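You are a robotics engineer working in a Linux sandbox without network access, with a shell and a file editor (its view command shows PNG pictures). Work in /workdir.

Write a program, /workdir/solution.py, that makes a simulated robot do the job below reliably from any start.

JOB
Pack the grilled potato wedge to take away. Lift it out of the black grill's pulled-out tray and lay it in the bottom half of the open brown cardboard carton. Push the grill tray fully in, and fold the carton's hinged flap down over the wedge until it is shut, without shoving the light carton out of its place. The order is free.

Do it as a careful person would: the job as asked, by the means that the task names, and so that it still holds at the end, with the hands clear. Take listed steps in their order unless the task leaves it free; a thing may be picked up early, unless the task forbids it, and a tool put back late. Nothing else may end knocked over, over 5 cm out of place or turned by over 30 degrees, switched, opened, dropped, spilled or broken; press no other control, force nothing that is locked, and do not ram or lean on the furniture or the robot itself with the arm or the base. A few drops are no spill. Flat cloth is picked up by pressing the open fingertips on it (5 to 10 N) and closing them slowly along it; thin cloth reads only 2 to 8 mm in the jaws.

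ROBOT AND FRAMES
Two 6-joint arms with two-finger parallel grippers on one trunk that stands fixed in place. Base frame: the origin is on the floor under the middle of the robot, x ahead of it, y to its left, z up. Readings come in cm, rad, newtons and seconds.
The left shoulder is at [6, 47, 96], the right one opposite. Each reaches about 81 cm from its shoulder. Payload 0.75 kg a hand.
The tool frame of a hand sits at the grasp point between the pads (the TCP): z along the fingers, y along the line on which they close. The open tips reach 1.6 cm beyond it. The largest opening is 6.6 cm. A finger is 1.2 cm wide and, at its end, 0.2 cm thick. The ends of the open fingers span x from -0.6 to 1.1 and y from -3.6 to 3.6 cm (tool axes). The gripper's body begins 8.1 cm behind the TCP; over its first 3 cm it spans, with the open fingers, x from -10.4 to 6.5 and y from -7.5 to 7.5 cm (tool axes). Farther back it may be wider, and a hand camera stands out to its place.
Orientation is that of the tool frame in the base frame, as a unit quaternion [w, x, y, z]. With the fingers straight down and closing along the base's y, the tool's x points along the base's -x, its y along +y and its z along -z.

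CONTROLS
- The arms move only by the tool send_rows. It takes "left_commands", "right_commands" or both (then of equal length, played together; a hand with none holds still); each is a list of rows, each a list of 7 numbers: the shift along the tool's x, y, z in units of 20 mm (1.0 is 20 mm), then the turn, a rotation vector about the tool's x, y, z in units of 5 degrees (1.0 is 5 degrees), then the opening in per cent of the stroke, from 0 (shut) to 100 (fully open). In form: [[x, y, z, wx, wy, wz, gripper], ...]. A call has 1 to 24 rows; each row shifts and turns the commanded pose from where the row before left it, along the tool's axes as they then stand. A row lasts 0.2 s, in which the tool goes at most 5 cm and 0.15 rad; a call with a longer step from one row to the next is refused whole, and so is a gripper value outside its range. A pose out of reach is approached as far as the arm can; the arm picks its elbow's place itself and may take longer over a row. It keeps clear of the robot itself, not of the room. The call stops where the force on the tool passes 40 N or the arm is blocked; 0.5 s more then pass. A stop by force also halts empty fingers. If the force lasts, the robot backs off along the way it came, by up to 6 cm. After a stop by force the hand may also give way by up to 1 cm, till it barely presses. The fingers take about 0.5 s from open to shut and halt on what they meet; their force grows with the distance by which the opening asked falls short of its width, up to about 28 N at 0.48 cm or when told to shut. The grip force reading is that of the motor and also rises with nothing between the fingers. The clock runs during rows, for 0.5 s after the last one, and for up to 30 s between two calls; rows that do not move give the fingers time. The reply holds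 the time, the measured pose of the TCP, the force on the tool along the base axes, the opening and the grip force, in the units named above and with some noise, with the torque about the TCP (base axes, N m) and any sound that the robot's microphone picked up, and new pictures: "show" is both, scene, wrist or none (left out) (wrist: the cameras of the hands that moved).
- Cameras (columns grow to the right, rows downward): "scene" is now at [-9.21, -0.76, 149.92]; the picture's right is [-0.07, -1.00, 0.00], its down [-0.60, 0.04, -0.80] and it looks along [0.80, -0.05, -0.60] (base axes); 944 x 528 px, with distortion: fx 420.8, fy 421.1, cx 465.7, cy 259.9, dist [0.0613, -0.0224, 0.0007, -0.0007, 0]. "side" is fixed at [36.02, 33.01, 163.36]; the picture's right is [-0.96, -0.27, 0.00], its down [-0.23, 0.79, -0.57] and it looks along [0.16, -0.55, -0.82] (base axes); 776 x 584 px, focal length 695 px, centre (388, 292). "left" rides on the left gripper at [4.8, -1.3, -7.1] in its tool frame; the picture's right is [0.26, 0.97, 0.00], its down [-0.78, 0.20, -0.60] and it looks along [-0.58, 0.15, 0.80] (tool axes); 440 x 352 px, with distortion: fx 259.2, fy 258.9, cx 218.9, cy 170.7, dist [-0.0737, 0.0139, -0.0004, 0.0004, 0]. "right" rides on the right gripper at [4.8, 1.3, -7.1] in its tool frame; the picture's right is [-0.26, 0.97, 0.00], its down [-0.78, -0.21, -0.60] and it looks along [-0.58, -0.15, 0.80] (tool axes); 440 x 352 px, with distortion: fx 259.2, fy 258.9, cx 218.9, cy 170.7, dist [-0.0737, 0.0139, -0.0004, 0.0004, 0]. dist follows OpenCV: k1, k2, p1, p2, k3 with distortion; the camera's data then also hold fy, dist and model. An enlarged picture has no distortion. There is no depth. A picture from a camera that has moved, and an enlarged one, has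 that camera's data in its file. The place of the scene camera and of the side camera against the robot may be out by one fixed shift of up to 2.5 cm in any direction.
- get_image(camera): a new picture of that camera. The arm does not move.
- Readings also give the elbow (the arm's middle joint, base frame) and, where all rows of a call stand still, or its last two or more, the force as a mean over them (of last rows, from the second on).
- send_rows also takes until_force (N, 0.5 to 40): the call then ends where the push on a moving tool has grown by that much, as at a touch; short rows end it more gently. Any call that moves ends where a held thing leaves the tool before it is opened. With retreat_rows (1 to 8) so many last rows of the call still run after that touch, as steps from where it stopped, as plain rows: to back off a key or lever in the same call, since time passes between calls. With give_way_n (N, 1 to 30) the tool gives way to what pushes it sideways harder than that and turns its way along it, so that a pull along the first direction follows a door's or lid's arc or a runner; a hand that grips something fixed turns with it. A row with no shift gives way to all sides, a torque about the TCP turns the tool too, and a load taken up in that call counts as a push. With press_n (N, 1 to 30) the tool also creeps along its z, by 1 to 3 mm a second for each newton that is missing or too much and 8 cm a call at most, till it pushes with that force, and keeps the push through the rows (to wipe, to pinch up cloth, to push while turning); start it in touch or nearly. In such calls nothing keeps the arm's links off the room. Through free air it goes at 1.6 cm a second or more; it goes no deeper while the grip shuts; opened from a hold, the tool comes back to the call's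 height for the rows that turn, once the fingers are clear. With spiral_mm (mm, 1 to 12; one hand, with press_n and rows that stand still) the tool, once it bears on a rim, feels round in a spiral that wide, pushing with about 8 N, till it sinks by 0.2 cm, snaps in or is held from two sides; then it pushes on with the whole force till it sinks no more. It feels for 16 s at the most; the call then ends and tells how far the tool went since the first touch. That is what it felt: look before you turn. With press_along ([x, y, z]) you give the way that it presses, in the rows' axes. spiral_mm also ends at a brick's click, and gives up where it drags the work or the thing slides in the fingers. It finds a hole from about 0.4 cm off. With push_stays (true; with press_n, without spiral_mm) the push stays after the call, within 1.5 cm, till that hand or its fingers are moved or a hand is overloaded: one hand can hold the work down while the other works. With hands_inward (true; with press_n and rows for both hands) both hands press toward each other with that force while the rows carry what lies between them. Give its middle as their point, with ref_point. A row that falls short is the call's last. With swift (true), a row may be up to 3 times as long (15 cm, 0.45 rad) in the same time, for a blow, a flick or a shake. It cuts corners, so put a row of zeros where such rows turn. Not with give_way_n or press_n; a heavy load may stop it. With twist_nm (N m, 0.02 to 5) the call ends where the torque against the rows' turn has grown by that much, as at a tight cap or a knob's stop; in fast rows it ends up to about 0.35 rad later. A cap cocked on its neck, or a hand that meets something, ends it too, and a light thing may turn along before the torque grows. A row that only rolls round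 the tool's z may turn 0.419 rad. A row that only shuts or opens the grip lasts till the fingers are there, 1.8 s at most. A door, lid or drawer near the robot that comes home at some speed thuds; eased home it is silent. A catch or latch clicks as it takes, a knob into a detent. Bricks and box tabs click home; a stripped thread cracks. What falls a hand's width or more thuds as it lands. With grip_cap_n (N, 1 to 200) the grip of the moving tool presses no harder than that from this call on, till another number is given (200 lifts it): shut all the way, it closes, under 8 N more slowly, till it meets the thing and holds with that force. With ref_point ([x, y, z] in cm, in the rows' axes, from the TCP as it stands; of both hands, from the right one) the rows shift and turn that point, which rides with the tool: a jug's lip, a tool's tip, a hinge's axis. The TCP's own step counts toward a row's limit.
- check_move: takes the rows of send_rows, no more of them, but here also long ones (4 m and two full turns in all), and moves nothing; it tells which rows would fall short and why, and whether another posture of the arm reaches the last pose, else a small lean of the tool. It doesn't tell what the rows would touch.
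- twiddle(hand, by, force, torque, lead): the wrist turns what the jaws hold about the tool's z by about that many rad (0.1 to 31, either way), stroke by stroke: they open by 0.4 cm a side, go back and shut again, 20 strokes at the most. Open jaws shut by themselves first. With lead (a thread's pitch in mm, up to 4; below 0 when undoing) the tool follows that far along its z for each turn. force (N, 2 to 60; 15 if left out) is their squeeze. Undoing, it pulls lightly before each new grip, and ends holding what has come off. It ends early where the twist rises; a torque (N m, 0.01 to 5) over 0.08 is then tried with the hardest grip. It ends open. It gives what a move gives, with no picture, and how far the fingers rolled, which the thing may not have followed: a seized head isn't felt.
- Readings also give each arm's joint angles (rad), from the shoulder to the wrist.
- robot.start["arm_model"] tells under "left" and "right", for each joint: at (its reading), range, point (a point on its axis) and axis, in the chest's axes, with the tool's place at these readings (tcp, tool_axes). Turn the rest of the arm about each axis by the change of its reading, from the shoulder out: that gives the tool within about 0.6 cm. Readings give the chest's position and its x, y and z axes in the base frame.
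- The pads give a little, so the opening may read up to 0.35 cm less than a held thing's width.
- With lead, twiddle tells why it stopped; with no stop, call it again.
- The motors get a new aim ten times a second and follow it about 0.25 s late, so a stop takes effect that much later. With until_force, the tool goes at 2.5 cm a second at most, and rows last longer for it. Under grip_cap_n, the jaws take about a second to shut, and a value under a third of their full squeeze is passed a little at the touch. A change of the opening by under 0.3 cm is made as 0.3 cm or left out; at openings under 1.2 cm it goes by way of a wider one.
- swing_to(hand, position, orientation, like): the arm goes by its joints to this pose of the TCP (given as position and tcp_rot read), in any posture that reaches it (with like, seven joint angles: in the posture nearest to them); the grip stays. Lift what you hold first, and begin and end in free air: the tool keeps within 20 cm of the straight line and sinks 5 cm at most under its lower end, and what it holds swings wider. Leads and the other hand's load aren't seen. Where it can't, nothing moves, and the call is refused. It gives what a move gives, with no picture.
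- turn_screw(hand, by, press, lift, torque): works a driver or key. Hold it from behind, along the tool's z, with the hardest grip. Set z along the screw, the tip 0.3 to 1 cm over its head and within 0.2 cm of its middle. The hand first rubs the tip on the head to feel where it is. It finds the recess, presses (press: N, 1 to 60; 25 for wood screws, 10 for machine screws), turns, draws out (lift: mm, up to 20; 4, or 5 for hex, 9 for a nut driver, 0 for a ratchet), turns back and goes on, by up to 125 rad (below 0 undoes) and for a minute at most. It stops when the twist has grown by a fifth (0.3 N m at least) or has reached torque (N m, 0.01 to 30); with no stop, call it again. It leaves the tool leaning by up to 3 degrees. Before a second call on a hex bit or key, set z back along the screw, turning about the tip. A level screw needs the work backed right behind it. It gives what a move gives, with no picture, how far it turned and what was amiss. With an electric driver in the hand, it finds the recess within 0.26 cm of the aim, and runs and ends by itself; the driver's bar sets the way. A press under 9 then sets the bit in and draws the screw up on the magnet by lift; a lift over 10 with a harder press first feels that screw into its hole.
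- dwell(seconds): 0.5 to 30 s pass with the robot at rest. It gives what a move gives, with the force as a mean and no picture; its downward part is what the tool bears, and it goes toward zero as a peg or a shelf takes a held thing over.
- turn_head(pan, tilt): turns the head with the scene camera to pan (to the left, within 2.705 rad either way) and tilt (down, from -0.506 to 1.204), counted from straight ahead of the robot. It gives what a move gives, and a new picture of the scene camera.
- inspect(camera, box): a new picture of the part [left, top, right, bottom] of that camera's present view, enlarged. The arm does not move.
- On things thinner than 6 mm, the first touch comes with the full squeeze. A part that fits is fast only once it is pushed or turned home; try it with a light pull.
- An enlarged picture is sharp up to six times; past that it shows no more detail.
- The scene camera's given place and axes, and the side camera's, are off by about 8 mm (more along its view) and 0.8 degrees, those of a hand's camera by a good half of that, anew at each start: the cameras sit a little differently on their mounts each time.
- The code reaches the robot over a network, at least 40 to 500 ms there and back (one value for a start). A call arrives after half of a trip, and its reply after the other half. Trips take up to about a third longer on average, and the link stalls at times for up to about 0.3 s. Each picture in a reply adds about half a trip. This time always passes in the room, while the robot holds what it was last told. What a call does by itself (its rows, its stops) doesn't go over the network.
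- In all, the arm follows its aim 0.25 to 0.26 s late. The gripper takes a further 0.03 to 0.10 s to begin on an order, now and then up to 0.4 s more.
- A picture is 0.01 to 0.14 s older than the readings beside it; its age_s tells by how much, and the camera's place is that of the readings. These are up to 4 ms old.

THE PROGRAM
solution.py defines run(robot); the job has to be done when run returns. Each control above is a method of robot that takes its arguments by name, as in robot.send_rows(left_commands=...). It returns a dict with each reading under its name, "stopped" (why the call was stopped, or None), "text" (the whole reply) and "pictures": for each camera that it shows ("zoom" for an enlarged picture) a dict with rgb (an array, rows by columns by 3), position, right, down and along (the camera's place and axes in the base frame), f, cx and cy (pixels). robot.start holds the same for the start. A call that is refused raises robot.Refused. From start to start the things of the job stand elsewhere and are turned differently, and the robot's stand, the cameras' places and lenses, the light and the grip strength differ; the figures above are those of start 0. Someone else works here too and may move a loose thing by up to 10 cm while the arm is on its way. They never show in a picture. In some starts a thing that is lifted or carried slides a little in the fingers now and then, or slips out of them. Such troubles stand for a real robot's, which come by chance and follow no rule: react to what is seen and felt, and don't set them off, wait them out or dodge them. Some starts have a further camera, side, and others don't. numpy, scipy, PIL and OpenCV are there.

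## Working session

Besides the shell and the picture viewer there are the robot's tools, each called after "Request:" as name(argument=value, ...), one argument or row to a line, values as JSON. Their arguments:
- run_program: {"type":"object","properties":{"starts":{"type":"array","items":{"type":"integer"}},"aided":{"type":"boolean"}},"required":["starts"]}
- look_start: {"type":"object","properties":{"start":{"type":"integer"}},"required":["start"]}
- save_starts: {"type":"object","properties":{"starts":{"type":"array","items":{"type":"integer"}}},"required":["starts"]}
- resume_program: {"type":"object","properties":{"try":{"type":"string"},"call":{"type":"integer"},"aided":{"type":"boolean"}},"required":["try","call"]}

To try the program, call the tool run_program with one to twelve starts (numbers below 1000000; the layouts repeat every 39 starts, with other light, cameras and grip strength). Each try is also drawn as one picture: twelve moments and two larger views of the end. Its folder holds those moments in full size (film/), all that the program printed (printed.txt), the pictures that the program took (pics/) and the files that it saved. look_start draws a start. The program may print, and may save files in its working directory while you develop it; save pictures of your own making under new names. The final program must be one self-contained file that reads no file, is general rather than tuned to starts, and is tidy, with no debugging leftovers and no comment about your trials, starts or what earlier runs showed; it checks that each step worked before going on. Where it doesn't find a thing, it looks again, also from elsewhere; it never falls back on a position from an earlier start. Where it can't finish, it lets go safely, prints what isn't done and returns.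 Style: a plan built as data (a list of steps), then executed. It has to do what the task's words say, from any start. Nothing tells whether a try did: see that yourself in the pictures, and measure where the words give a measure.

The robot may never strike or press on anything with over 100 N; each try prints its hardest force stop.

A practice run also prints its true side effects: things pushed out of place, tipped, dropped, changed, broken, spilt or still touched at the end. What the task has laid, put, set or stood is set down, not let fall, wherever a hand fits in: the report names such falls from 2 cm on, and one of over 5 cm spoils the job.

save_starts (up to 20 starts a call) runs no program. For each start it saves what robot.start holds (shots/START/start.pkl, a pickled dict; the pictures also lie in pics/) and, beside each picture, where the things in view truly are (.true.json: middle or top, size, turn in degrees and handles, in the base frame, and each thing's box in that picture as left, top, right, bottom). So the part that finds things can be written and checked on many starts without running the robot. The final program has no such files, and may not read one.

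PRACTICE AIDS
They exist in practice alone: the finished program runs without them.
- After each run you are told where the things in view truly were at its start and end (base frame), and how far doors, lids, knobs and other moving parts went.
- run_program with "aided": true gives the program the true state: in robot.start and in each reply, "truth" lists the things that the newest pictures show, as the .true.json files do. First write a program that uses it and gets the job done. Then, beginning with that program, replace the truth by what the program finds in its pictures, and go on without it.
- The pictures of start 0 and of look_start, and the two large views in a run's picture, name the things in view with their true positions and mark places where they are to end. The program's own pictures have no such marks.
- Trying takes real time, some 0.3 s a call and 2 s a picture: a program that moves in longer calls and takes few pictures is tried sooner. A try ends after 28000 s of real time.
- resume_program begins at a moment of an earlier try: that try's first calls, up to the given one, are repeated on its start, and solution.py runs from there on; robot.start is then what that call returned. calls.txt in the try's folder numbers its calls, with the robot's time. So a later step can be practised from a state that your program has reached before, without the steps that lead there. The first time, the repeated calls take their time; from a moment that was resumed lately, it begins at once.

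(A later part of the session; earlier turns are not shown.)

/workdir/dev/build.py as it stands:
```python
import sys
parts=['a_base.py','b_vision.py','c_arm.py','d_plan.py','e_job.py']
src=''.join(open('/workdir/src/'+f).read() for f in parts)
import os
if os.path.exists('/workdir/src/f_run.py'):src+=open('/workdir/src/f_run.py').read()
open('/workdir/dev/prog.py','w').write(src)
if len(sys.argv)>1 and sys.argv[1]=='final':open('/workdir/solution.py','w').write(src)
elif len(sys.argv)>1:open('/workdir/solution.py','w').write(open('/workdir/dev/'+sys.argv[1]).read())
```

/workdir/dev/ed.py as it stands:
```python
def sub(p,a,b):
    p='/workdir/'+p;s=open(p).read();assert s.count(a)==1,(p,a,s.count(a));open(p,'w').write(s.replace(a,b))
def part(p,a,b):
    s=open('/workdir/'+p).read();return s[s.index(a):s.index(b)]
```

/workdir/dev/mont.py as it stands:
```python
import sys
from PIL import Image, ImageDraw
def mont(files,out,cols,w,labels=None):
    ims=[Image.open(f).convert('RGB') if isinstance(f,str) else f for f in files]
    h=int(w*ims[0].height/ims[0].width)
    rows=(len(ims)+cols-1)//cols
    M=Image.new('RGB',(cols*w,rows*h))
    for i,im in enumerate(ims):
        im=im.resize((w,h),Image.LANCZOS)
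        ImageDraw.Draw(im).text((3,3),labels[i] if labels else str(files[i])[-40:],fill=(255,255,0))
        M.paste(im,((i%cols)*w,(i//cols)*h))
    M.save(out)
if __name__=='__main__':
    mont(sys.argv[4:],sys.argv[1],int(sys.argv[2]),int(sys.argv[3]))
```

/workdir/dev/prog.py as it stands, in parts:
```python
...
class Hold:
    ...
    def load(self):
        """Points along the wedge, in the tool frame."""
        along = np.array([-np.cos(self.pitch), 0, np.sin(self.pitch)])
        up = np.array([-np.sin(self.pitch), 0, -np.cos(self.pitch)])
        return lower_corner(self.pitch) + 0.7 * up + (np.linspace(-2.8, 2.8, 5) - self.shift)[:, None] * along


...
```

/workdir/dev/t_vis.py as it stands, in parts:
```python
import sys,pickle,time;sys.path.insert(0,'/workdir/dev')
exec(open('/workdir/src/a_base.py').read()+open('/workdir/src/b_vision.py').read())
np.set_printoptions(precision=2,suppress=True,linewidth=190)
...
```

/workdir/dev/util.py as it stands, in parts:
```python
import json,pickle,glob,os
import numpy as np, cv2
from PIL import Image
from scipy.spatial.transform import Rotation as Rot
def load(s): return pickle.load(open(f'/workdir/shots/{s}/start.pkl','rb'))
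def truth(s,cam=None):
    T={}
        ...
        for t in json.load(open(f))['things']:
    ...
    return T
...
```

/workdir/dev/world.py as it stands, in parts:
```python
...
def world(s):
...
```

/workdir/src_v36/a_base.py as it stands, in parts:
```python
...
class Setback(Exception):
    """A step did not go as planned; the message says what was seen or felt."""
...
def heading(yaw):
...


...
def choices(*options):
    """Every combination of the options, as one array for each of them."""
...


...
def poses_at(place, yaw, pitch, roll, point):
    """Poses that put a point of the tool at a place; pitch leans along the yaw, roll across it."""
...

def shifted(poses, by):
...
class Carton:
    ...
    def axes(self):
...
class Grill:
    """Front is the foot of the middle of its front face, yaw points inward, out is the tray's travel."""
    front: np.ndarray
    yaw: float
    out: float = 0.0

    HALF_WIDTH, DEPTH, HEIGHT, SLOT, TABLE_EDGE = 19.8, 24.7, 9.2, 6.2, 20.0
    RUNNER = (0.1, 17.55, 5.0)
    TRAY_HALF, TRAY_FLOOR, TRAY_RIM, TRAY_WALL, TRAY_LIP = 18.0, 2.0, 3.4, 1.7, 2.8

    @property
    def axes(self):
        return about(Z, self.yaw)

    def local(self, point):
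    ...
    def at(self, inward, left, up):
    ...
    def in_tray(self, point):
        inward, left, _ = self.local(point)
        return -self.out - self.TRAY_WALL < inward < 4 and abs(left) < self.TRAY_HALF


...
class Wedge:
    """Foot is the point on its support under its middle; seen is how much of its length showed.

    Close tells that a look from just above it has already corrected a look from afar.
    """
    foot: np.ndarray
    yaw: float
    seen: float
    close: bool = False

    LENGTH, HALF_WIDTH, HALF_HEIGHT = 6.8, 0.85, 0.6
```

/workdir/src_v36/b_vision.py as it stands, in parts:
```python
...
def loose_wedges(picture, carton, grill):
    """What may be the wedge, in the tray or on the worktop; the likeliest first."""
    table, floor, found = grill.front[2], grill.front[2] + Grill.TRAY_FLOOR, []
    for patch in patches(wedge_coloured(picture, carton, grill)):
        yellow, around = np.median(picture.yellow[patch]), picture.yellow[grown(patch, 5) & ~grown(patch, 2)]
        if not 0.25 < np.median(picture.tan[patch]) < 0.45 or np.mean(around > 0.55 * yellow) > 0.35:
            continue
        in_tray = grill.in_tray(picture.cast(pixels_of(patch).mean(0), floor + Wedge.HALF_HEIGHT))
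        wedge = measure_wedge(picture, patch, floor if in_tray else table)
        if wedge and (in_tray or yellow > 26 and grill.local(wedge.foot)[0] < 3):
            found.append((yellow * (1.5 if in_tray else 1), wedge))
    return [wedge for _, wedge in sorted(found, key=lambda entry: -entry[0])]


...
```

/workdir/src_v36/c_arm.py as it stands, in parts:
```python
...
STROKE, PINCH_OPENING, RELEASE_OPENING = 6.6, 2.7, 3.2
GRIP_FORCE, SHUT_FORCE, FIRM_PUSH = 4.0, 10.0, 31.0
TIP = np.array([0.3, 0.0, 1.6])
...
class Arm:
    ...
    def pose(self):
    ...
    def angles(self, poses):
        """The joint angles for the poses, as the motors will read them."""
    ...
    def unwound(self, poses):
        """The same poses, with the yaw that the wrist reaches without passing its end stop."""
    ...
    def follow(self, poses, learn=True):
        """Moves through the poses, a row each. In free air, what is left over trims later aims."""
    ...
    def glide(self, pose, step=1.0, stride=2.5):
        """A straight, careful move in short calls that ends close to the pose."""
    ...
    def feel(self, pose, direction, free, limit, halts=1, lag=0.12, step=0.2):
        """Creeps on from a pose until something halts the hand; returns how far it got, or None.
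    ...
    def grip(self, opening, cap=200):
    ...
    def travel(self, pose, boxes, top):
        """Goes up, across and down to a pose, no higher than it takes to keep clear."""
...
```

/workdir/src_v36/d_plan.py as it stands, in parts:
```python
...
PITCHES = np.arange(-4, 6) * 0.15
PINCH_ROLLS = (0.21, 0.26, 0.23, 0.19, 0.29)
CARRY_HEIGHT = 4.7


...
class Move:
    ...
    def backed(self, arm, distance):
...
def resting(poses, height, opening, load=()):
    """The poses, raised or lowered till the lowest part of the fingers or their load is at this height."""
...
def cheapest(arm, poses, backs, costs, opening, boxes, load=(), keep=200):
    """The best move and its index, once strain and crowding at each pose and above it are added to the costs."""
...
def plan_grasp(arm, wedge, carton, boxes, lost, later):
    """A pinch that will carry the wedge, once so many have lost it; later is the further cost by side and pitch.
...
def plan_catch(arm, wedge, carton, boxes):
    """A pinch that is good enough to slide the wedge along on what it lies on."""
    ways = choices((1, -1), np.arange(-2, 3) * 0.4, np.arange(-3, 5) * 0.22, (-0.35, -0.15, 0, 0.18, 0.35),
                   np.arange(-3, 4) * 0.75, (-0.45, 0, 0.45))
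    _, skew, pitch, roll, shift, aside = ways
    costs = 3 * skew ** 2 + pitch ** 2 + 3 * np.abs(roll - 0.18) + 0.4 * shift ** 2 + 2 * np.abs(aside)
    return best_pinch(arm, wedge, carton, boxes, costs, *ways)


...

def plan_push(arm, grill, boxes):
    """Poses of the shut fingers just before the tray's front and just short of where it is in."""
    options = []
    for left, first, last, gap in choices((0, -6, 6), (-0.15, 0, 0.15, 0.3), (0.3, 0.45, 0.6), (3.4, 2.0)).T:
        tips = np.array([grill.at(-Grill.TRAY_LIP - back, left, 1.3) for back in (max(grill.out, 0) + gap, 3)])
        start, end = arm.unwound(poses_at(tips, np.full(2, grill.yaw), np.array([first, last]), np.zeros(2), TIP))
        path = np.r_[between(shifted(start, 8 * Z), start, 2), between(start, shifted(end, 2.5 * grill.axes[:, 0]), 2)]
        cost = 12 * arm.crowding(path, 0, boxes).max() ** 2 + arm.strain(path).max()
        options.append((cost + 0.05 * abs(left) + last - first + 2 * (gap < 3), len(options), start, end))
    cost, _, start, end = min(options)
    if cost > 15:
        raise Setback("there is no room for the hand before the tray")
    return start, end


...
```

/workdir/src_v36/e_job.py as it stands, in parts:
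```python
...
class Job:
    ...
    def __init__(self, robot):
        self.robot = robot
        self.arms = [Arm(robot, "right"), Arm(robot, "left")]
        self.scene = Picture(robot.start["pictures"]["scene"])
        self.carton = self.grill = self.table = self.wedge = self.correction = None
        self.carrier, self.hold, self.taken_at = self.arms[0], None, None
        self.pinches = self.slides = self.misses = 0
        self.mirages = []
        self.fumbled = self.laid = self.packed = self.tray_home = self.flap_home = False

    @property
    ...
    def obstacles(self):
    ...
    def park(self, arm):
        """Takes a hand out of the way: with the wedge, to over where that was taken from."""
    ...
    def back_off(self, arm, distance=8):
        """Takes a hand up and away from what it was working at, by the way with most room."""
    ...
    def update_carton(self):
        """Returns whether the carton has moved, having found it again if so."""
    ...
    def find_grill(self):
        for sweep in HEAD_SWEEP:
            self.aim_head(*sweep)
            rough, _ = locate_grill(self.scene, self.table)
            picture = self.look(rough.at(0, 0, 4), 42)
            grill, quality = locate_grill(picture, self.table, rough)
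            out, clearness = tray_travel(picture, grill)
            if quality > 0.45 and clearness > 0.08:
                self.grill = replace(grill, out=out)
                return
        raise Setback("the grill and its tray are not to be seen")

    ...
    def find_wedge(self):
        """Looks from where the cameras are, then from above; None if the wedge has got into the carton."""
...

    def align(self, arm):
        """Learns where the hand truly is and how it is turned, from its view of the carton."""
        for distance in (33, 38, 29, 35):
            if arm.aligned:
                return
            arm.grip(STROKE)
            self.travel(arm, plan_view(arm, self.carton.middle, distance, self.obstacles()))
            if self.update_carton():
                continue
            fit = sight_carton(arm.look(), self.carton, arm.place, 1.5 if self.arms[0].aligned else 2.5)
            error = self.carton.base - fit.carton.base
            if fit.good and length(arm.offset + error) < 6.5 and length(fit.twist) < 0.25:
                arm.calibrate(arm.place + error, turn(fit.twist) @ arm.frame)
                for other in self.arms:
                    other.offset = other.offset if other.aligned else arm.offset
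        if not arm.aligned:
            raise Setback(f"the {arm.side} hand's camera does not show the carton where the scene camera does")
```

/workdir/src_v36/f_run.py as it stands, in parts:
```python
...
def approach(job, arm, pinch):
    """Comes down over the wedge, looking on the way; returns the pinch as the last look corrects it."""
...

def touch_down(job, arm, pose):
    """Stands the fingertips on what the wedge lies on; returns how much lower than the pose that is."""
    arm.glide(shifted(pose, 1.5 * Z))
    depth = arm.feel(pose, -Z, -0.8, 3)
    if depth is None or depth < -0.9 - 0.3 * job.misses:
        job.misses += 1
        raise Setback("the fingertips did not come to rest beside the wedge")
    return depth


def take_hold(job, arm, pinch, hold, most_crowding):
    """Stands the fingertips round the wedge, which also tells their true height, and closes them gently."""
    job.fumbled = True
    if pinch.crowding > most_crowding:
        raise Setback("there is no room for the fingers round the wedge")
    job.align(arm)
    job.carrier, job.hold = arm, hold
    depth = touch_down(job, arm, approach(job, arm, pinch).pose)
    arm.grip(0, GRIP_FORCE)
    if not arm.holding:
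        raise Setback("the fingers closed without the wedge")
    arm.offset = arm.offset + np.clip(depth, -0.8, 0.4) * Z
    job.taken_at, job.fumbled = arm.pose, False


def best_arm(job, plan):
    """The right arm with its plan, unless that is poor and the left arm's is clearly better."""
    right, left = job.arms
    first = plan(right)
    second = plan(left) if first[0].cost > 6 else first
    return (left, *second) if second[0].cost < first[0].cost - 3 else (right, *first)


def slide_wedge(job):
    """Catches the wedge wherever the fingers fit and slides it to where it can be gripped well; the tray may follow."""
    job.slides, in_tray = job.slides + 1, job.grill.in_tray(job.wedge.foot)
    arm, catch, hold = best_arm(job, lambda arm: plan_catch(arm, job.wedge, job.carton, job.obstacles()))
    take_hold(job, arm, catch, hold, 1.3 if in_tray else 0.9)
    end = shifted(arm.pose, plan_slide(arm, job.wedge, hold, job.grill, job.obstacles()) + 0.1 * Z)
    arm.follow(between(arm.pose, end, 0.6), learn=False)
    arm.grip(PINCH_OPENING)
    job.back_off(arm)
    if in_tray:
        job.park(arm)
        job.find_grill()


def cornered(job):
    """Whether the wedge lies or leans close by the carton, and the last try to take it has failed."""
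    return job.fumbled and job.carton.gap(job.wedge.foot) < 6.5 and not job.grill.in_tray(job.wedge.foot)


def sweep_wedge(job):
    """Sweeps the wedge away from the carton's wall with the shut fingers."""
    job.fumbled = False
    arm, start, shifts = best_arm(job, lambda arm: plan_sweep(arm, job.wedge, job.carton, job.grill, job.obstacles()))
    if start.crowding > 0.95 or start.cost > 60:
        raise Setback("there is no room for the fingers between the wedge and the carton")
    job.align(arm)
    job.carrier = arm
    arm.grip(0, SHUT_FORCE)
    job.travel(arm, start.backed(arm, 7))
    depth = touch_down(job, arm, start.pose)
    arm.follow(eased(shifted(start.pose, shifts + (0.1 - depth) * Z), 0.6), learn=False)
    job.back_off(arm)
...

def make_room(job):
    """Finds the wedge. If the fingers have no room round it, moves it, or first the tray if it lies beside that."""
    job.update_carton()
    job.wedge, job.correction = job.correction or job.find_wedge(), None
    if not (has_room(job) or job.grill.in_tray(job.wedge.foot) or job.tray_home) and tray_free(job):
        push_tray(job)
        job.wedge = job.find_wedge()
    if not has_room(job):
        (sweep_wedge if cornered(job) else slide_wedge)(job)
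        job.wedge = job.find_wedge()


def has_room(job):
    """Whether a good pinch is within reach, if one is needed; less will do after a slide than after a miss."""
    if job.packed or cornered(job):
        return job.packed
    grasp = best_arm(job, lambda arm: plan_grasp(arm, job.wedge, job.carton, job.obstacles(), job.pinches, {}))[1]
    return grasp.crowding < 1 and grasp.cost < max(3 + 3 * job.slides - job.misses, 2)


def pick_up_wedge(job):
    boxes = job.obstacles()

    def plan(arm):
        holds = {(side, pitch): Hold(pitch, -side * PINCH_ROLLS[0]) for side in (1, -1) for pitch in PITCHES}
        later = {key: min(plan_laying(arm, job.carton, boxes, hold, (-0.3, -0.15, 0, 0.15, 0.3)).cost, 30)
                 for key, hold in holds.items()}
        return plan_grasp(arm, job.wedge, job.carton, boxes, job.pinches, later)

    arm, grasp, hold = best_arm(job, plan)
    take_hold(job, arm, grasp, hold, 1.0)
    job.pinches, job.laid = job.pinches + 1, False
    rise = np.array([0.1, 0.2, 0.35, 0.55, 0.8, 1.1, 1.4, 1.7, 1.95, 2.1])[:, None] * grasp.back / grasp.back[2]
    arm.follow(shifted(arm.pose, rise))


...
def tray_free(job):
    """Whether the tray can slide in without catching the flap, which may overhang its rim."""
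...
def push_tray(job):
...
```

```bash
cd /workdir; grep "plan_catch\|trouble\|^> approach" runs/058_start100/log.txt | cut -c1-200 | head -24; grep -o "wedge.centre=.*" runs/058_start100/log.txt | awk 'NR%6==0' | head -30; grep "plan_catch" runs/058_start15/log.txt | cut -c1-200 | head -8
```

```text
> plan_catch (Move([ 36.74 -37.1   83.49   1.27   0.07   0.21], [-0.06 -0.21  0.98], 0.017, 0.85), Hold(0.22, 0.000, 0.000)) [1.2s]
> approach Move([ 36.98 -37.97  83.49   1.27   0.07   0.21], [-0.06 -0.21  0.98], 0.017, 0.85) [0.2s]
> plan_catch (Move([ 33.48 -27.6   83.33   1.6    0.     0.  ], [0. 0. 1.], 0.000, 0.74), Hold(0.000, 0.000, 0.000)) [1.2s]
> approach Move([ 33.5  -27.87  83.33   1.6    0.     0.  ], [0. 0. 1.], 0.000, 0.74) [0.2s]
> plan_catch (Move([ 33.52 -28.08  83.74   1.2   -0.09   0.27], [-0.08 -0.2   0.98], 0.000, 0.74), Hold(0.22, 0.180, 0.000)) [1.3s]
> approach Move([ 33.16 -28.2   83.74   1.2   -0.09   0.27], [-0.08 -0.2   0.98], 0.000, 0.74) [0.2s]
> plan_catch (Move([ 33.53 -27.86  83.33   1.51   0.     0.  ], [0. 0. 1.], 0.000, 0.72), Hold(0.000, 0.000, 0.000)) [1.3s]
> approach Move([ 33.44 -27.84  83.33   1.51   0.     0.  ], [0. 0. 1.], 0.000, 0.72) [0.2s]
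> plan_catch (Move([ 33.7  -28.07  83.74   1.18  -0.08   0.27], [-0.08 -0.2   0.98], 0.000, 0.73), Hold(0.22, 0.180, 0.000)) [1.2s]
> approach Move([ 33.33 -28.19  83.74   1.18  -0.08   0.27], [-0.08 -0.2   0.98], 0.000, 0.73) [0.2s]
> plan_catch (Move([ 34.03 -27.79  83.74   1.15  -0.08   0.27], [-0.09 -0.2   0.98], 0.000, 0.73), Hold(0.22, 0.180, 0.000)) [1.2s]
> approach Move([ 33.69 -27.8   83.74   1.15  -0.08   0.27], [-0.09 -0.2   0.98], 0.000, 0.73) [0.2s]
> plan_catch (Move([ 34.   -27.89  83.74   1.17  -0.08   0.27], [-0.08 -0.2   0.98], 0.000, 0.73), Hold(0.22, 0.180, 0.000)) [1.2s]
> approach Move([ 33.68 -27.88  83.74   1.17  -0.08   0.27], [-0.08 -0.2   0.98], 0.000, 0.73) [0.2s]
> plan_catch (Move([ 33.65 -27.97  83.33   1.51   0.     0.  ], [0. 0. 1.], 0.000, 0.72), Hold(0.000, 0.000, 0.000)) [1.2s]
> approach Move([ 33.58 -27.79  83.33   1.51   0.     0.  ], [0. 0. 1.], 0.000, 0.72) [0.2s]
> plan_catch (Move([ 33.55 -28.45  83.33   1.59   0.     0.  ], [0. 0. 1.], 0.000, 0.74), Hold(0.000, 0.000, 0.000)) [1.0s]
> approach Move([ 33.45 -28.45  83.33   1.59   0.     0.  ], [0. 0. 1.], 0.000, 0.74) [0.2s]
> plan_catch (Move([ 33.58 -28.67  83.33   1.62   0.     0.  ], [0. 0. 1.], 0.000, 0.74), Hold(0.000, 0.000, 0.000)) [1.4s]
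> approach Move([ 33.51 -28.68  83.33   1.62   0.     0.  ], [0. 0. 1.], 0.000, 0.74) [0.2s]
> plan_catch (Move([ 33.81 -28.55  83.33   1.62   0.     0.  ], [0. 0. 1.], 0.000, 0.75), Hold(0.000, 0.000, 0.000)) [1.2s]
> approach Move([ 33.72 -28.55  83.33   1.62   0.     0.  ], [0. 0. 1.], 0.000, 0.75) [0.2s]
> plan_catch (Move([ 33.63 -28.69  83.33   1.62   0.     0.  ], [0. 0. 1.], 0.000, 0.74), Hold(0.000, 0.000, 0.000)) [1.2s]
> approach Move([ 33.51 -28.69  83.33   1.62   0.     0.  ], [0. 0. 1.], 0.000, 0.74) [0.2s]
wedge.centre=[33.4, -26.8, 82.7]  tray.now=16.81
wedge.centre=[32.6, -27.0, 82.7]
wedge.centre=[33.0, -27.0, 82.7]
wedge.centre=[33.3, -26.7, 82.7]
wedge.centre=[33.2, -26.5, 82.7]
wedge.centre=[33.2, -27.3, 82.7]  tray.now=16.58
wedge.centre=[33.4, -27.4, 82.7]  tray.now=16.29
wedge.centre=[33.6, -27.4, 82.7]  tray.now=16.2
wedge.centre=[33.4, -27.5, 82.8]  tray.now=15.95
wedge.centre=[33.6, -27.4, 82.7]  tray.now=16.02
wedge.centre=[33.9, -27.6, 82.8]
wedge.centre=[33.9, -27.7, 82.7]  tray.now=15.68
wedge.centre=[33.8, -27.7, 82.7]  tray.now=15.3
wedge.centre=[34.3, -27.5, 82.7]  tray.now=15.07
wedge.centre=[34.4, -27.4, 82.7]  tray.now=14.53
wedge.centre=[34.5, -27.6, 82.7]  tray.now=13.97
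wedge.centre=[35.2, -27.4, 82.7]  tray.now=13.58
wedge.centre=[34.8, -27.1, 82.8]  tray.now=13.05
wedge.centre=[35.1, -27.9, 82.8]  tray.now=12.51
wedge.centre=[35.7, -28.0, 82.7]  tray.now=12.43
wedge.centre=[35.3, -27.1, 82.8]  tray.now=12.26
wedge.centre=[35.7, -27.3, 82.7]  tray.now=12.08
wedge.centre=[35.4, -26.4, 82.7]  tray.now=12.07
wedge.centre=[34.9, -27.6, 82.8]  tray.now=11.92
wedge.centre=[35.4, -27.0, 82.7]
> plan_catch (Move([ 55.86 -30.72  83.02   0.23   0.17   0.23], [-0.21 -0.05  0.98], 0.000, 0.29), Hold(0.22, 0.180, -0.75)) [1.1s]
> plan_catch (Move([ 49.08 -34.67  82.86   0.65  -0.11   0.14], [0. 0. 1.], 0.000, 0.095), Hold(0.000, 0.180, 0.000)) [1.0s]
> plan_catch (Move([ 51.23 -38.39  83.02   1.13  -0.07   0.28], [-0.09 -0.2   0.98], 0.000, 0.28), Hold(0.22, 0.180, 0.000)) [1.0s]
> plan_catch (Move([ 51.73 -38.44  83.02  -0.96  -0.02  -0.28], [-0.12  0.18  0.98], 0.000, 0.82), Hold(0.22, -0.180, 0.000)) [1.3s]
> plan_catch (Move([ 51.98 -40.75  82.61  -1.35   0.     0.  ], [0. 0. 1.], 0.000, 0.85), Hold(0.000, -0.000, 0.000)) [1.2s]
> plan_catch (Move([ 51.15 -38.62  82.61   1.65   0.     0.  ], [0. 0. 1.], 0.000, 0.82), Hold(0.000, 0.000, 0.000)) [1.6s]
> plan_catch (Move([ 50.93 -38.89  82.86   1.65  -0.18  -0.01], [0. 0. 1.], 0.197, 0.75), Hold(0.000, 0.180, 0.000)) [1.3s]
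> plan_catch (Move([ 50.83 -38.72  82.86   1.65  -0.18  -0.01], [0. 0. 1.], 0.154, 0.57), Hold(0.000, 0.180, 0.000)) [1.1s]
```

```bash
cd /workdir; cat dev/world.py; cat runs/053_start87/printed.txt | cut -c1-120 | head -30; python3 - <<'E'
import json,glob,numpy as np
for s in range(29):
    f=glob.glob(f'/workdir/shots/{s}/pics/*scene*.true.json') or glob.glob(f'/workdir/shots/{s}/*scene*.true.json')
    if not f:continue
    T={t['name']+('_top' if 'top' in t else ''):t for t in json.load(open(f[0]))['things']}
    if 'potato wedge' not in T or 'grill tray' not in T:print(s,'-');continue
    w,t=T['potato wedge'],T['grill tray'];ax=-np.array(t['axis']);lat=np.array([-ax[1],ax[0],0]);h=np.array(t['handles'][0]);d=np.array(w['centre'])-h
    print(s,'inward %.1f left %.1f yaw %.0f'%(d@ax-17-1.9,d@lat,(w['yaw']-np.degrees(np.arctan2(ax[1],ax[0]))+90)%180-90),'x',t['centre'][0],'out',t['now'])
E
```

```text
"""offline jobs built from the truth of saved starts"""
import sys;sys.path.insert(0,'/workdir/dev')
from util import *
import prog
from prog import *
np.set_printoptions(precision=2,suppress=True,linewidth=200)
class Fake:
    def __init__(s,start):s.start=start
def world(s):
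    T=truth(s);job=Job(Fake(load(s)));job.table=80.0
    job.carton=Carton(np.array(T['floor']['top'])-0.2*Z,np.radians(T['floor']['yaw']-90),np.radians(110.2))
    g=np.array(T['party grill']['centre']) if 'party grill' in T else np.array(T['grill tray']['centre'])+[21.3,1.2,0];job.grill=Grill(np.r_[g[:2]+[-12.4,-0.87],80],np.radians(4),17.0)
    w=T.get('potato wedge')
    wedge=w and Wedge(np.r_[w['centre'][:2],82.0],np.radians(w['yaw']),6.8)
    return job,wedge
if __name__=='__main__':
    for s in range(20):
        job,w=world(s);c=job.carton
        print(s,c.base[:2],round(np.degrees(wrap(c.yaw))),'flap mid',(c.hinge+c.flap_axes@[6.7,0,1.7])[:2],'grill',job.grill.front[:2],'wedge',w and (job.grill.local(w.foot)[:2],round(np.degrees(w.yaw))))
def random_world(seed):
    rng=np.random.default_rng(seed);job,_=world(0)
    tx=rng.choice([35.2,35.2,40.2,40.2,40.2,45.2,50.2]);ty=-40.2 if tx<36 and rng.random()<.3 else -35.2
    job.grill=Grill(np.array([tx+8.9,ty+0.33,80]),np.radians(4),17.0)
    while True:
        job.carton=Carton(np.array([tx+rng.uniform(-7.2,2.8),ty+rng.uniform(26,42),80]),rng.uniform(-np.pi,np.pi),np.radians(110.2))
        pts=np.concatenate(job.carton.hulls())
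        if min(b.distance(pts).min() for b in job.grill.tray_boxes()+job.grill.body_boxes())>0.7:break
    return job,Wedge(np.array([tx+rng.uniform(-7,8),ty+rng.uniform(-4,14),82.0]),rng.uniform(-np.pi,np.pi),6.8)
def put(arm,pose):
    arm.read_angles=arm.angles(pose);_,_,p,f=linkage(arm.read_angles);arm.read_place=p+arm.anchor;arm.read_frame=f;arm.width=1.4
find the wedge and make room round it: the right arm was stopped: stopped in row 6 (right hand): the held thing left the
find the wedge and make room round it: the wedge is no longer where it was seen
lift the wedge out: the fingers closed without the wedge
lift the wedge out: the fingers closed without the wedge
lift the wedge out: the fingers closed without the wedge
lift the wedge out: the fingers closed without the wedge
lift the wedge out: the fingers closed without the wedge
lift the wedge out: the fingers closed without the wedge
find the wedge and make room round it: the fingers closed without the wedge
find the wedge and make room round it: the fingers closed without the wedge
lift the wedge out: the fingers closed without the wedge
find the wedge and make room round it: the wedge is not to be seen
find the wedge and make room round it: the wedge is not to be seen
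find the wedge and make room round it: the wedge is not to be seen
find the wedge and make room round it: the wedge is not to be seen
find the wedge and make room round it: the wedge is not to be seen
find the wedge and make room round it: the wedge is not to be seen
find the wedge and make room round it: the wedge is not to be seen
find the wedge and make room round it: the wedge is not to be seen
find the wedge and make room round it: the wedge is not to be seen
find the wedge and make room round it: the wedge is not to be seen
Not done: find the wedge and make room round it; fold the flap shut; lay the wedge in the carton; lift the wedge out; pu
0 inward -1.9 left 11.9 yaw -49 x 50.2 out 17.0
1 inward -4.9 left 3.1 yaw -72 x 45.2 out 17.0
2 inward -7.1 left -1.4 yaw -69 x 40.2 out 17.0
3 inward -8.1 left -0.1 yaw 23 x 35.2 out 17.0
4 inward -5.0 left -0.8 yaw -30 x 35.2 out 17.0
5 inward -5.9 left -3.8 yaw -4 x 40.2 out 17.0
6 inward -10.7 left -2.2 yaw -65 x 40.2 out 17.0
7 inward -7.1 left 14.7 yaw 41 x 35.2 out 17.0
8 inward -3.9 left 7.2 yaw -27 x 40.2 out 17.0
9 inward -0.0 left 8.4 yaw -17 x 35.2 out 17.0
10 inward -5.4 left 10.4 yaw -41 x 35.2 out 17.0
11 inward -10.6 left 12.8 yaw 49 x 40.2 out 17.0
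12 inward -3.6 left 4.7 yaw 53 x 35.2 out 17.0
13 inward -9.6 left -1.5 yaw 50 x 35.2 out 17.0
14 inward -0.3 left 13.4 yaw 11 x 40.2 out 17.0
15 inward -3.9 left 4.0 yaw 11 x 50.2 out 17.0
16 inward -14.2 left 2.3 yaw 65 x 40.2 out 17.0
17 inward -12.0 left 5.9 yaw 78 x 45.2 out 17.0
18 inward -15.6 left 5.7 yaw -85 x 50.2 out 17.0
19 inward -7.0 left 15.0 yaw -3 x 40.2 out 17.0
```

```bash
cd /workdir; ls runs/053_start87/pics | grep png | sed -n 5,40p | tr '\n' ' '; python3 dev/mont.py dev/m1.png 4 360 $(ls runs/053_start87/pics/*.png | grep -v "000_\|left\|scene" | sed -n 6,21p)
```

```text
003_right.png 007_left.png 008_scene.png 009_zoom.png 010_scene.png 011_zoom.png 019_zoom.png 020_right.png 022_zoom.png 023_right.png 024_zoom.png 025_zoom.png 030_right.png 036_right.png 040_right.png 055_zoom.png 056_right.png 058_zoom.png 059_zoom.png 065_right.png 071_right.png 074_zoom.png 075_right.png 076_zoom.png 077_zoom.png 082_right.png 089_right.png 094_right.png 098_right.png 1000_zoom.png 1008_right.png 1009_zoom.png 1018_left.png 1019_zoom.png 114_zoom.png 115_right.png 
```

View /workdir/dev/m1.png

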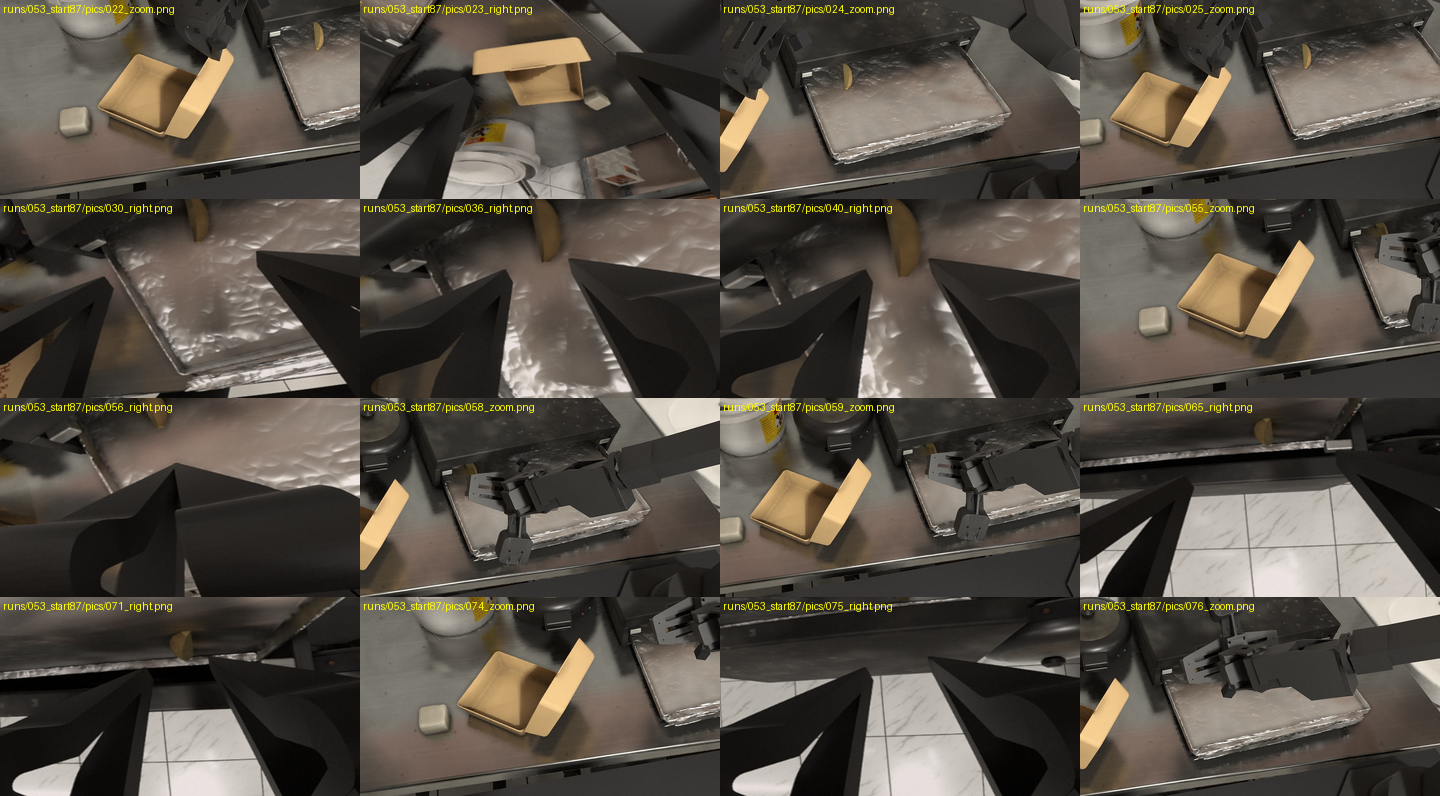

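```bash
cd /workdir; python3 - <<'E'
import sys;sys.path.insert(0,'dev')
from ed import *
# force, press
sub('src/c_arm.py',"GRIP_FORCE, SHUT_FORCE, FIRM_PUSH = 4.0, 10.0, 31.0","GRIP_FORCE, SHUT_FORCE, FIRM_PUSH = 6.0, 10.0, 31.0")
sub('src/d_plan.py',"PINCH_ROLLS = (0.21, 0.26, 0.23, 0.19, 0.29)","PINCH_ROLLS = (0.21, 0.24, 0.18, 0.22, 0.27, 0.15)")
sub('src/f_run.py',part('src/f_run.py','def touch_down','def best_arm'),'''def touch_down(job, arm, pose):
    """Stands the fingertips on what the wedge lies on; returns how much lower than the pose that is."""
    job.tray_touched |= job.grill.in_tray(pose[:3])
    arm.glide(shifted(pose, 1.5 * Z))
    depth = arm.feel(pose, -Z, -0.8, 3)
    if depth is None or depth < -0.9 - 0.3 * job.misses:
        job.misses += 1
        raise Setback("the fingertips did not come to rest beside the wedge")
    return depth


def take_hold(job, arm, pinch, hold, most_crowding, sink=0.0):
    """Stands the fingertips round the wedge, which also tells their true height, and closes them gently.

    The lower finger of a rolled hand rises as it closes, unless the hand is told to sink meanwhile.
    """
    job.fumbled = True
    if pinch.crowding > most_crowding:
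        raise Setback("there is no room for the fingers round the wedge")
    job.align(arm)
    job.carrier, job.hold = arm, hold
    depth = touch_down(job, arm, approach(job, arm, pinch).pose)
    arm.follow(shifted(arm.pose, -sink * Z)[None], learn=False)
    arm.grip(0, GRIP_FORCE)
    if not arm.holding:
        job.misses += 1
        raise Setback("the fingers closed without the wedge")
    arm.offset = arm.offset + np.clip(depth, -0.8, 0.4) * Z
    job.taken_at, job.fumbled = arm.pose, False


''')
sub('src/f_run.py',"    take_hold(job, arm, grasp, hold, 1.0)\n","    take_hold(job, arm, grasp, hold, 1.0, sink=0.25)\n")
sub('src/f_run.py','''    job.back_off(arm)
    if in_tray:
        job.park(arm)
        job.find_grill()
''','''    job.back_off(arm)


def tucked_in(job):
    """Whether the wedge lies partly under the housing, and the tray can still come out farther."""
    grill, foot = job.grill, job.wedge.foot
    return (grill.in_tray(foot) and grill.local(foot)[0] > -2.5 and grill.out < Grill.TRAVEL - 1
            and job.pulls < 2 and tray_free(job))


def pull_tray(job):
    """Hooks the shut fingers behind the tray's front wall and draws the tray out to its stop."""
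    job.pulls += 1
    arm, grill = job.arms[0], job.grill
    hook = plan_hook(arm, grill, job.obstacles())
    arm.grip(0, SHUT_FORCE)
    job.travel(arm, hook.backed(arm, 6))
    touch_down(job, arm, hook.pose)
    way = HOOK_GAP + Grill.TRAVEL - grill.out
    arm.feel(shifted(arm.pose, 0.2 * Z), -grill.axes[:, 0], way - 2, way, halts=2, lag=0.3)
    arm.glide(shifted(arm.pose, 4 * Z + grill.axes[:, 0]))
    job.park(arm)
''')
sub('src/f_run.py',part('src/f_run.py','def make_room','def has_room'),'''def make_room(job):
    """Finds the wedge. If the fingers have no room round it, moves the tray where that helps, and else the wedge."""
    job.update_carton()
    job.update_wedge()
    if not has_room(job) and tucked_in(job):
        pull_tray(job)
        job.update_wedge()
    if not (has_room(job) or job.grill.in_tray(job.wedge.foot) or job.tray_home) and tray_free(job):
        push_tray(job)
        job.update_wedge()
    if not has_room(job):
        (sweep_wedge if cornered(job) else slide_wedge)(job)
        job.update_wedge()


''')
sub('src/e_job.py',"        self.pinches = self.slides = self.misses = 0\n","        self.pinches = self.slides = self.pulls = self.misses = 0\n")
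sub('src/e_job.py',"        self.fumbled = self.laid = self.packed = self.tray_home = self.flap_home = False\n","        self.fumbled = self.tray_touched = self.laid = self.packed = self.tray_home = self.flap_home = False\n")
sub('src/e_job.py',"                self.grill = replace(grill, out=out)\n","                self.grill, self.tray_touched = replace(grill, out=out), False\n")
sub('src/e_job.py',"    def align(self, arm):",'''    def update_wedge(self):
        """Finds the wedge anew, and with it the tray, which slides easily, if the fingers have stood in that."""
        self.wedge, self.correction = self.correction or self.find_wedge(), None
        if self.wedge and self.grill.in_tray(self.wedge.foot):
            self.wedge = self.wedge.completed(self.grill)
            if self.tray_touched:
                self.park(self.carrier)
                self.find_grill()

    def align(self, arm):''')
sub('src/a_base.py',"    LENGTH, HALF_WIDTH, HALF_HEIGHT = 6.8, 0.85, 0.6",'''    LENGTH, HALF_WIDTH, HALF_HEIGHT = 6.8, 0.85, 0.6

    def completed(self, grill):
        """The wedge with the part that the grill's housing hides, if it reaches under that."""
        inward = heading(self.yaw) * np.sign(np.cos(self.yaw - grill.yaw))
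        hidden = self.LENGTH - 0.3 - self.seen
        if hidden < 0 or grill.local(self.foot + inward * self.seen / 2)[0] < 0:
            return self
        return replace(self, foot=self.foot + inward * hidden / 2, seen=self.LENGTH)''')
sub('src/a_base.py',"        return -self.out - self.TRAY_WALL < inward < 4 and abs(left) < self.TRAY_HALF","        return inward > -self.out - self.TRAY_WALL and abs(left) < self.TRAY_HALF")
sub('src/a_base.py',"    HALF_WIDTH, DEPTH, HEIGHT, SLOT, TABLE_EDGE = 19.8, 24.7, 9.2, 6.2, 20.0","    HALF_WIDTH, DEPTH, HEIGHT, SLOT, TRAVEL, TABLE_EDGE = 19.8, 24.7, 9.2, 6.2, 19.0, 20.0")
sub('src/b_vision.py',"        if wedge and (in_tray or yellow > 26 and grill.local(wedge.foot)[0] < 3):","        if wedge and (in_tray or yellow > 26) and grill.local(wedge.foot)[0] < (4.5 if in_tray else 3):")
sub('src/d_plan.py',"CARRY_HEIGHT = 4.7\n","CARRY_HEIGHT, HOOK_GAP = 4.7, 2.4\n")
sub('src/d_plan.py',"def plan_push(arm, grill, boxes):",'''def plan_hook(arm, grill, boxes):
    """The shut fingers standing in the tray, a little behind its front wall."""
    left, spin, pitch = choices(np.arange(-3, 4) * 4, (0, np.pi), (-0.3, -0.15, 0, 0.15, 0.3))
    foot = grill.at(HOOK_GAP - grill.out - Grill.TRAY_WALL, 0, Grill.TRAY_FLOOR)
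    poses = poses_at(foot + left[:, None] * grill.axes[:, 1], grill.yaw + spin, pitch, 0 * pitch, TIP)
    poses = arm.unwound(resting(poses, foot[2], 0))
    costs = 0.05 * np.abs(left) + np.abs(pitch) + 0.2 * np.abs(arm.angles(poses)[:, 5])
    hook, _ = cheapest(arm, poses, np.tile(Z, (len(poses), 1)), costs, 0, boxes)
    if hook.cost > 15:
        raise Setback("there is no room for the hand in the tray")
    return hook


def plan_push(arm, grill, boxes):''')
sub('src/d_plan.py',"    costs = 3 * skew ** 2 + pitch ** 2 + 3 * np.abs(roll - 0.18) + 0.4 * shift ** 2 + 2 * np.abs(aside)","    costs = 3 * skew ** 2 + pitch ** 2 + 3 * np.abs(roll - 0.18) + 0.5 * np.abs(shift) ** 3 + 2 * np.abs(aside)")
sub('src/d_plan.py','''    """A pinch that is good enough to slide the wedge along on what it lies on."""''','''    """A pinch that is good enough to slide the wedge along; near a tapered end it would squeeze it away."""''')
E
python3 dev/build.py; cat > dev/t_deep.py <<'E'
from world import *
import time
for s in (9,14,0,8):
    job,w=world(s);arm=job.arms[0]
    h=plan_hook(arm,job.grill,job.obstacles());print(s,'hook',h.pose,round(h.cost,2),round(h.crowding,2))
    for d in(-2,-1,0,1,2,3,4):
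        for flip in(0,np.pi):
            l=job.grill.local(w.foot);w2=Wedge(job.grill.at(d,l[1],2),w.yaw+flip,6.8)
            m,hd=plan_catch(arm,w2,job.carton,job.obstacles());g,_=plan_grasp(arm,w2,job.carton,job.obstacles(),0,{})
            print('   ',d,'catch crowd %.2f cost %.1f pitch %.2f roll %.2f shift %.2f'%(m.crowding,m.cost,hd.pitch,hd.roll,hd.shift),'grasp %.2f %.1f'%(g.crowding,g.cost),end='' if flip==0 else '\n')
E
cd dev; python3 t_deep.py
```

```text
9 hook [ 28.14 -35.99  83.6    0.07   0.     0.  ] 0.08 0.0
    -2 catch crowd 0.05 cost 1.3 pitch -0.44 roll -0.18 shift 0.75 grasp 0.12 3.0    -2 catch crowd 0.00 cost 0.9 pitch -0.66 roll 0.18 shift 0.75 grasp 0.03 2.9
    -1 catch crowd 0.17 cost 1.4 pitch -0.66 roll -0.18 shift 0.75 grasp 0.29 4.5    -1 catch crowd 0.12 cost 1.6 pitch -0.66 roll 0.18 shift 0.75 grasp 0.22 4.7
    0 catch crowd 0.32 cost 3.8 pitch -0.66 roll -0.18 shift 1.50 grasp 0.38 7.7    0 catch crowd 0.15 cost 3.2 pitch -0.66 roll 0.18 shift 1.50 grasp 0.32 7.7
    1 catch crowd 0.37 cost 7.2 pitch 0.88 roll -0.15 shift -1.50 grasp 0.91 15.8    1 catch crowd 0.39 cost 6.1 pitch 0.88 roll -0.18 shift -1.50 grasp 0.72 14.0
    2 catch crowd 0.52 cost 12.8 pitch 0.88 roll -0.15 shift -2.25 grasp 1.27 29.7    2 catch crowd 0.51 cost 11.5 pitch 0.88 roll -0.18 shift -2.25 grasp 1.27 27.3
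    3 catch crowd 0.91 cost 20.2 pitch 0.88 roll -0.35 shift -2.25 grasp 1.59 40.8    3 catch crowd 0.91 cost 19.1 pitch 0.88 roll -0.35 shift -2.25 grasp 1.60 38.3
    4 catch crowd 1.30 cost 30.7 pitch 0.88 roll -0.15 shift -2.25 grasp 2.14 65.8    4 catch crowd 1.35 cost 30.0 pitch 0.88 roll -0.18 shift -2.25 grasp 2.15 63.3
14 hook [ 33.14 -35.99  83.6    0.07   0.     0.  ] 0.06 0.0
    -2 catch crowd 0.04 cost 1.0 pitch 0.66 roll -0.18 shift -0.75 grasp 0.14 3.0    -2 catch crowd 0.00 cost 1.5 pitch -0.44 roll -0.18 shift 0.75 grasp 0.16 4.4
    -1 catch crowd 0.14 cost 1.2 pitch -0.66 roll 0.18 shift 0.75 grasp 0.17 3.9    -1 catch crowd 0.14 cost 2.0 pitch -0.66 roll -0.18 shift 0.75 grasp 0.34 6.2
    0 catch crowd 0.20 cost 3.0 pitch -0.66 roll 0.18 shift 1.50 grasp 0.29 6.3    0 catch crowd 0.22 cost 3.8 pitch -0.66 roll -0.18 shift 1.50 grasp 0.30 9.5
    1 catch crowd 0.43 cost 6.1 pitch 0.88 roll -0.18 shift -1.50 grasp 0.78 12.7    1 catch crowd 0.45 cost 6.8 pitch 0.88 roll 0.18 shift -1.50 grasp 0.63 15.8
    2 catch crowd 0.57 cost 11.8 pitch 0.88 roll -0.18 shift -2.25 grasp 1.23 24.5    2 catch crowd 0.59 cost 12.6 pitch 0.88 roll 0.18 shift -2.25 grasp 1.17 27.6
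    3 catch crowd 0.97 cost 19.8 pitch 0.88 roll -0.35 shift -2.25 grasp 1.66 38.4    3 catch crowd 0.97 cost 20.8 pitch 0.88 roll -0.35 shift -2.25 grasp 1.68 42.2
    4 catch crowd 1.35 cost 30.3 pitch 0.88 roll -0.18 shift -2.25 grasp 2.09 58.8    4 catch crowd 1.36 cost 31.3 pitch 0.88 roll 0.18 shift -2.25 grasp 2.23 68.3
0 hook [ 43.14 -35.99  83.6    0.07   0.     0.  ] 0.04 0.0
    -2 catch crowd 0.03 cost 1.5 pitch 0.66 roll 0.18 shift -0.75 grasp 0.29 4.6    -2 catch crowd 0.27 cost 2.4 pitch -0.66 roll 0.18 shift 0.75 grasp 0.34 7.2
    -1 catch crowd 0.28 cost 3.5 pitch 0.88 roll 0.18 shift 0.00 grasp 0.40 7.8    -1 catch crowd 0.13 cost 3.2 pitch -0.66 roll 0.18 shift 0.75 grasp 0.67 13.1
    0 catch crowd 0.30 cost 5.3 pitch 0.88 roll 0.00 shift -0.75 grasp 0.73 14.2    0 catch crowd 0.20 cost 4.7 pitch 0.88 roll -0.18 shift -0.75 grasp 1.23 25.8
    1 catch crowd 0.39 cost 8.3 pitch 0.88 roll 0.00 shift -1.50 grasp 1.29 27.6    1 catch crowd 0.45 cost 8.0 pitch 0.88 roll -0.18 shift -1.50 grasp 1.78 45.9
    2 catch crowd 0.85 cost 15.1 pitch 0.88 roll 0.00 shift -1.50 grasp 1.64 39.8    2 catch crowd 0.88 cost 15.0 pitch 0.88 roll -0.18 shift -1.50 grasp 2.31 68.8
    3 catch crowd 1.02 cost 22.9 pitch 0.88 roll 0.00 shift -2.25 grasp 2.19 65.3    3 catch crowd 1.02 cost 22.9 pitch 0.88 roll -0.00 shift -2.25 grasp 2.31 72.1
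    4 catch crowd 1.58 cost 40.2 pitch 0.88 roll 0.00 shift -2.25 grasp 2.38 70.6    4 catch crowd 1.50 cost 40.1 pitch 0.88 roll 0.15 shift -2.25 grasp 2.41 77.4
8 hook [ 33.14 -35.99  83.6    0.07   0.     0.  ] 0.06 0.0
    -2 catch crowd 0.05 cost 1.3 pitch 0.66 roll -0.18 shift 0.00 grasp 0.01 4.1    -2 catch crowd 0.00 cost 1.1 pitch 0.66 roll 0.18 shift -0.75 grasp 0.00 3.0
    -1 catch crowd 0.07 cost 1.5 pitch -0.66 roll 0.18 shift 0.75 grasp 0.21 5.9    -1 catch crowd 0.14 cost 2.1 pitch 0.88 roll 0.18 shift -0.75 grasp 0.34 5.1
    0 catch crowd 0.30 cost 3.3 pitch 0.88 roll -0.18 shift -0.75 grasp 0.32 8.9    0 catch crowd 0.18 cost 4.1 pitch -0.66 roll -0.00 shift 1.50 grasp 0.58 9.6
    1 catch crowd 0.37 cost 6.2 pitch 0.88 roll -0.18 shift -1.50 grasp 0.80 15.3    1 catch crowd 0.40 cost 7.1 pitch 0.88 roll 0.00 shift -1.50 grasp 0.93 18.1
    2 catch crowd 0.52 cost 11.8 pitch 0.88 roll -0.18 shift -2.25 grasp 1.35 29.6    2 catch crowd 0.46 cost 12.7 pitch 0.88 roll 0.00 shift -2.25 grasp 1.51 32.7
    3 catch crowd 0.90 cost 19.9 pitch 0.88 roll -0.00 shift -2.25 grasp 1.84 48.3    3 catch crowd 0.90 cost 19.9 pitch 0.88 roll 0.00 shift -2.25 grasp 1.81 47.1
    4 catch crowd 1.38 cost 33.0 pitch 0.88 roll -0.00 shift -2.25 grasp 2.30 71.1    4 catch crowd 1.38 cost 33.0 pitch 0.88 roll 0.00 shift -2.25 grasp 2.36 69.2
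```

```bash
cd /workdir; cp -r src src_v37; python3 dev/build.py x1.py; cat dev/summ.py
```

```text
import json,pickle,sys,glob,os
import numpy as np
for s in sorted(int(x) for x in os.listdir('shots')):
    d=pickle.load(open(f'shots/{s}/start.pkl','rb'))
    T={}
    for f in glob.glob(f'shots/{s}/pics/*.true.json'):
        for t in json.load(open(f))['things']:
            if 'top' in t: continue
            T[t['name']]=t
    w=T.get('potato wedge');tr=T.get('grill tray');l=T.get('burger box lid');b=T.get('burger box')
    print(s,list(d['pictures']),'chest',d['chest position'],'L',d['left_position'],'R',d['right_position'],d['head pan, tilt'], 'f',d['pictures']['scene']['f'],d['pictures']['left']['f'])
    if w:print('   wedge',w['centre'],w['size'],w['yaw'],w['foot_top_z'])
    if tr:print('   tray',tr['centre'],tr['handles'],tr['axis'],tr['now'],tr['shut_open'])
    if l:print('   lid',l['centre'],l['handles'],l['axis'],l['pivot'],l['now'])
    if b:print('   box',b['centre'],b['size'],b['yaw'])
    for n,t in T.items():
        if n not in('potato wedge','grill tray','burger box lid','burger box'): print('   ',n,t.get('centre'),t.get('size'))
```

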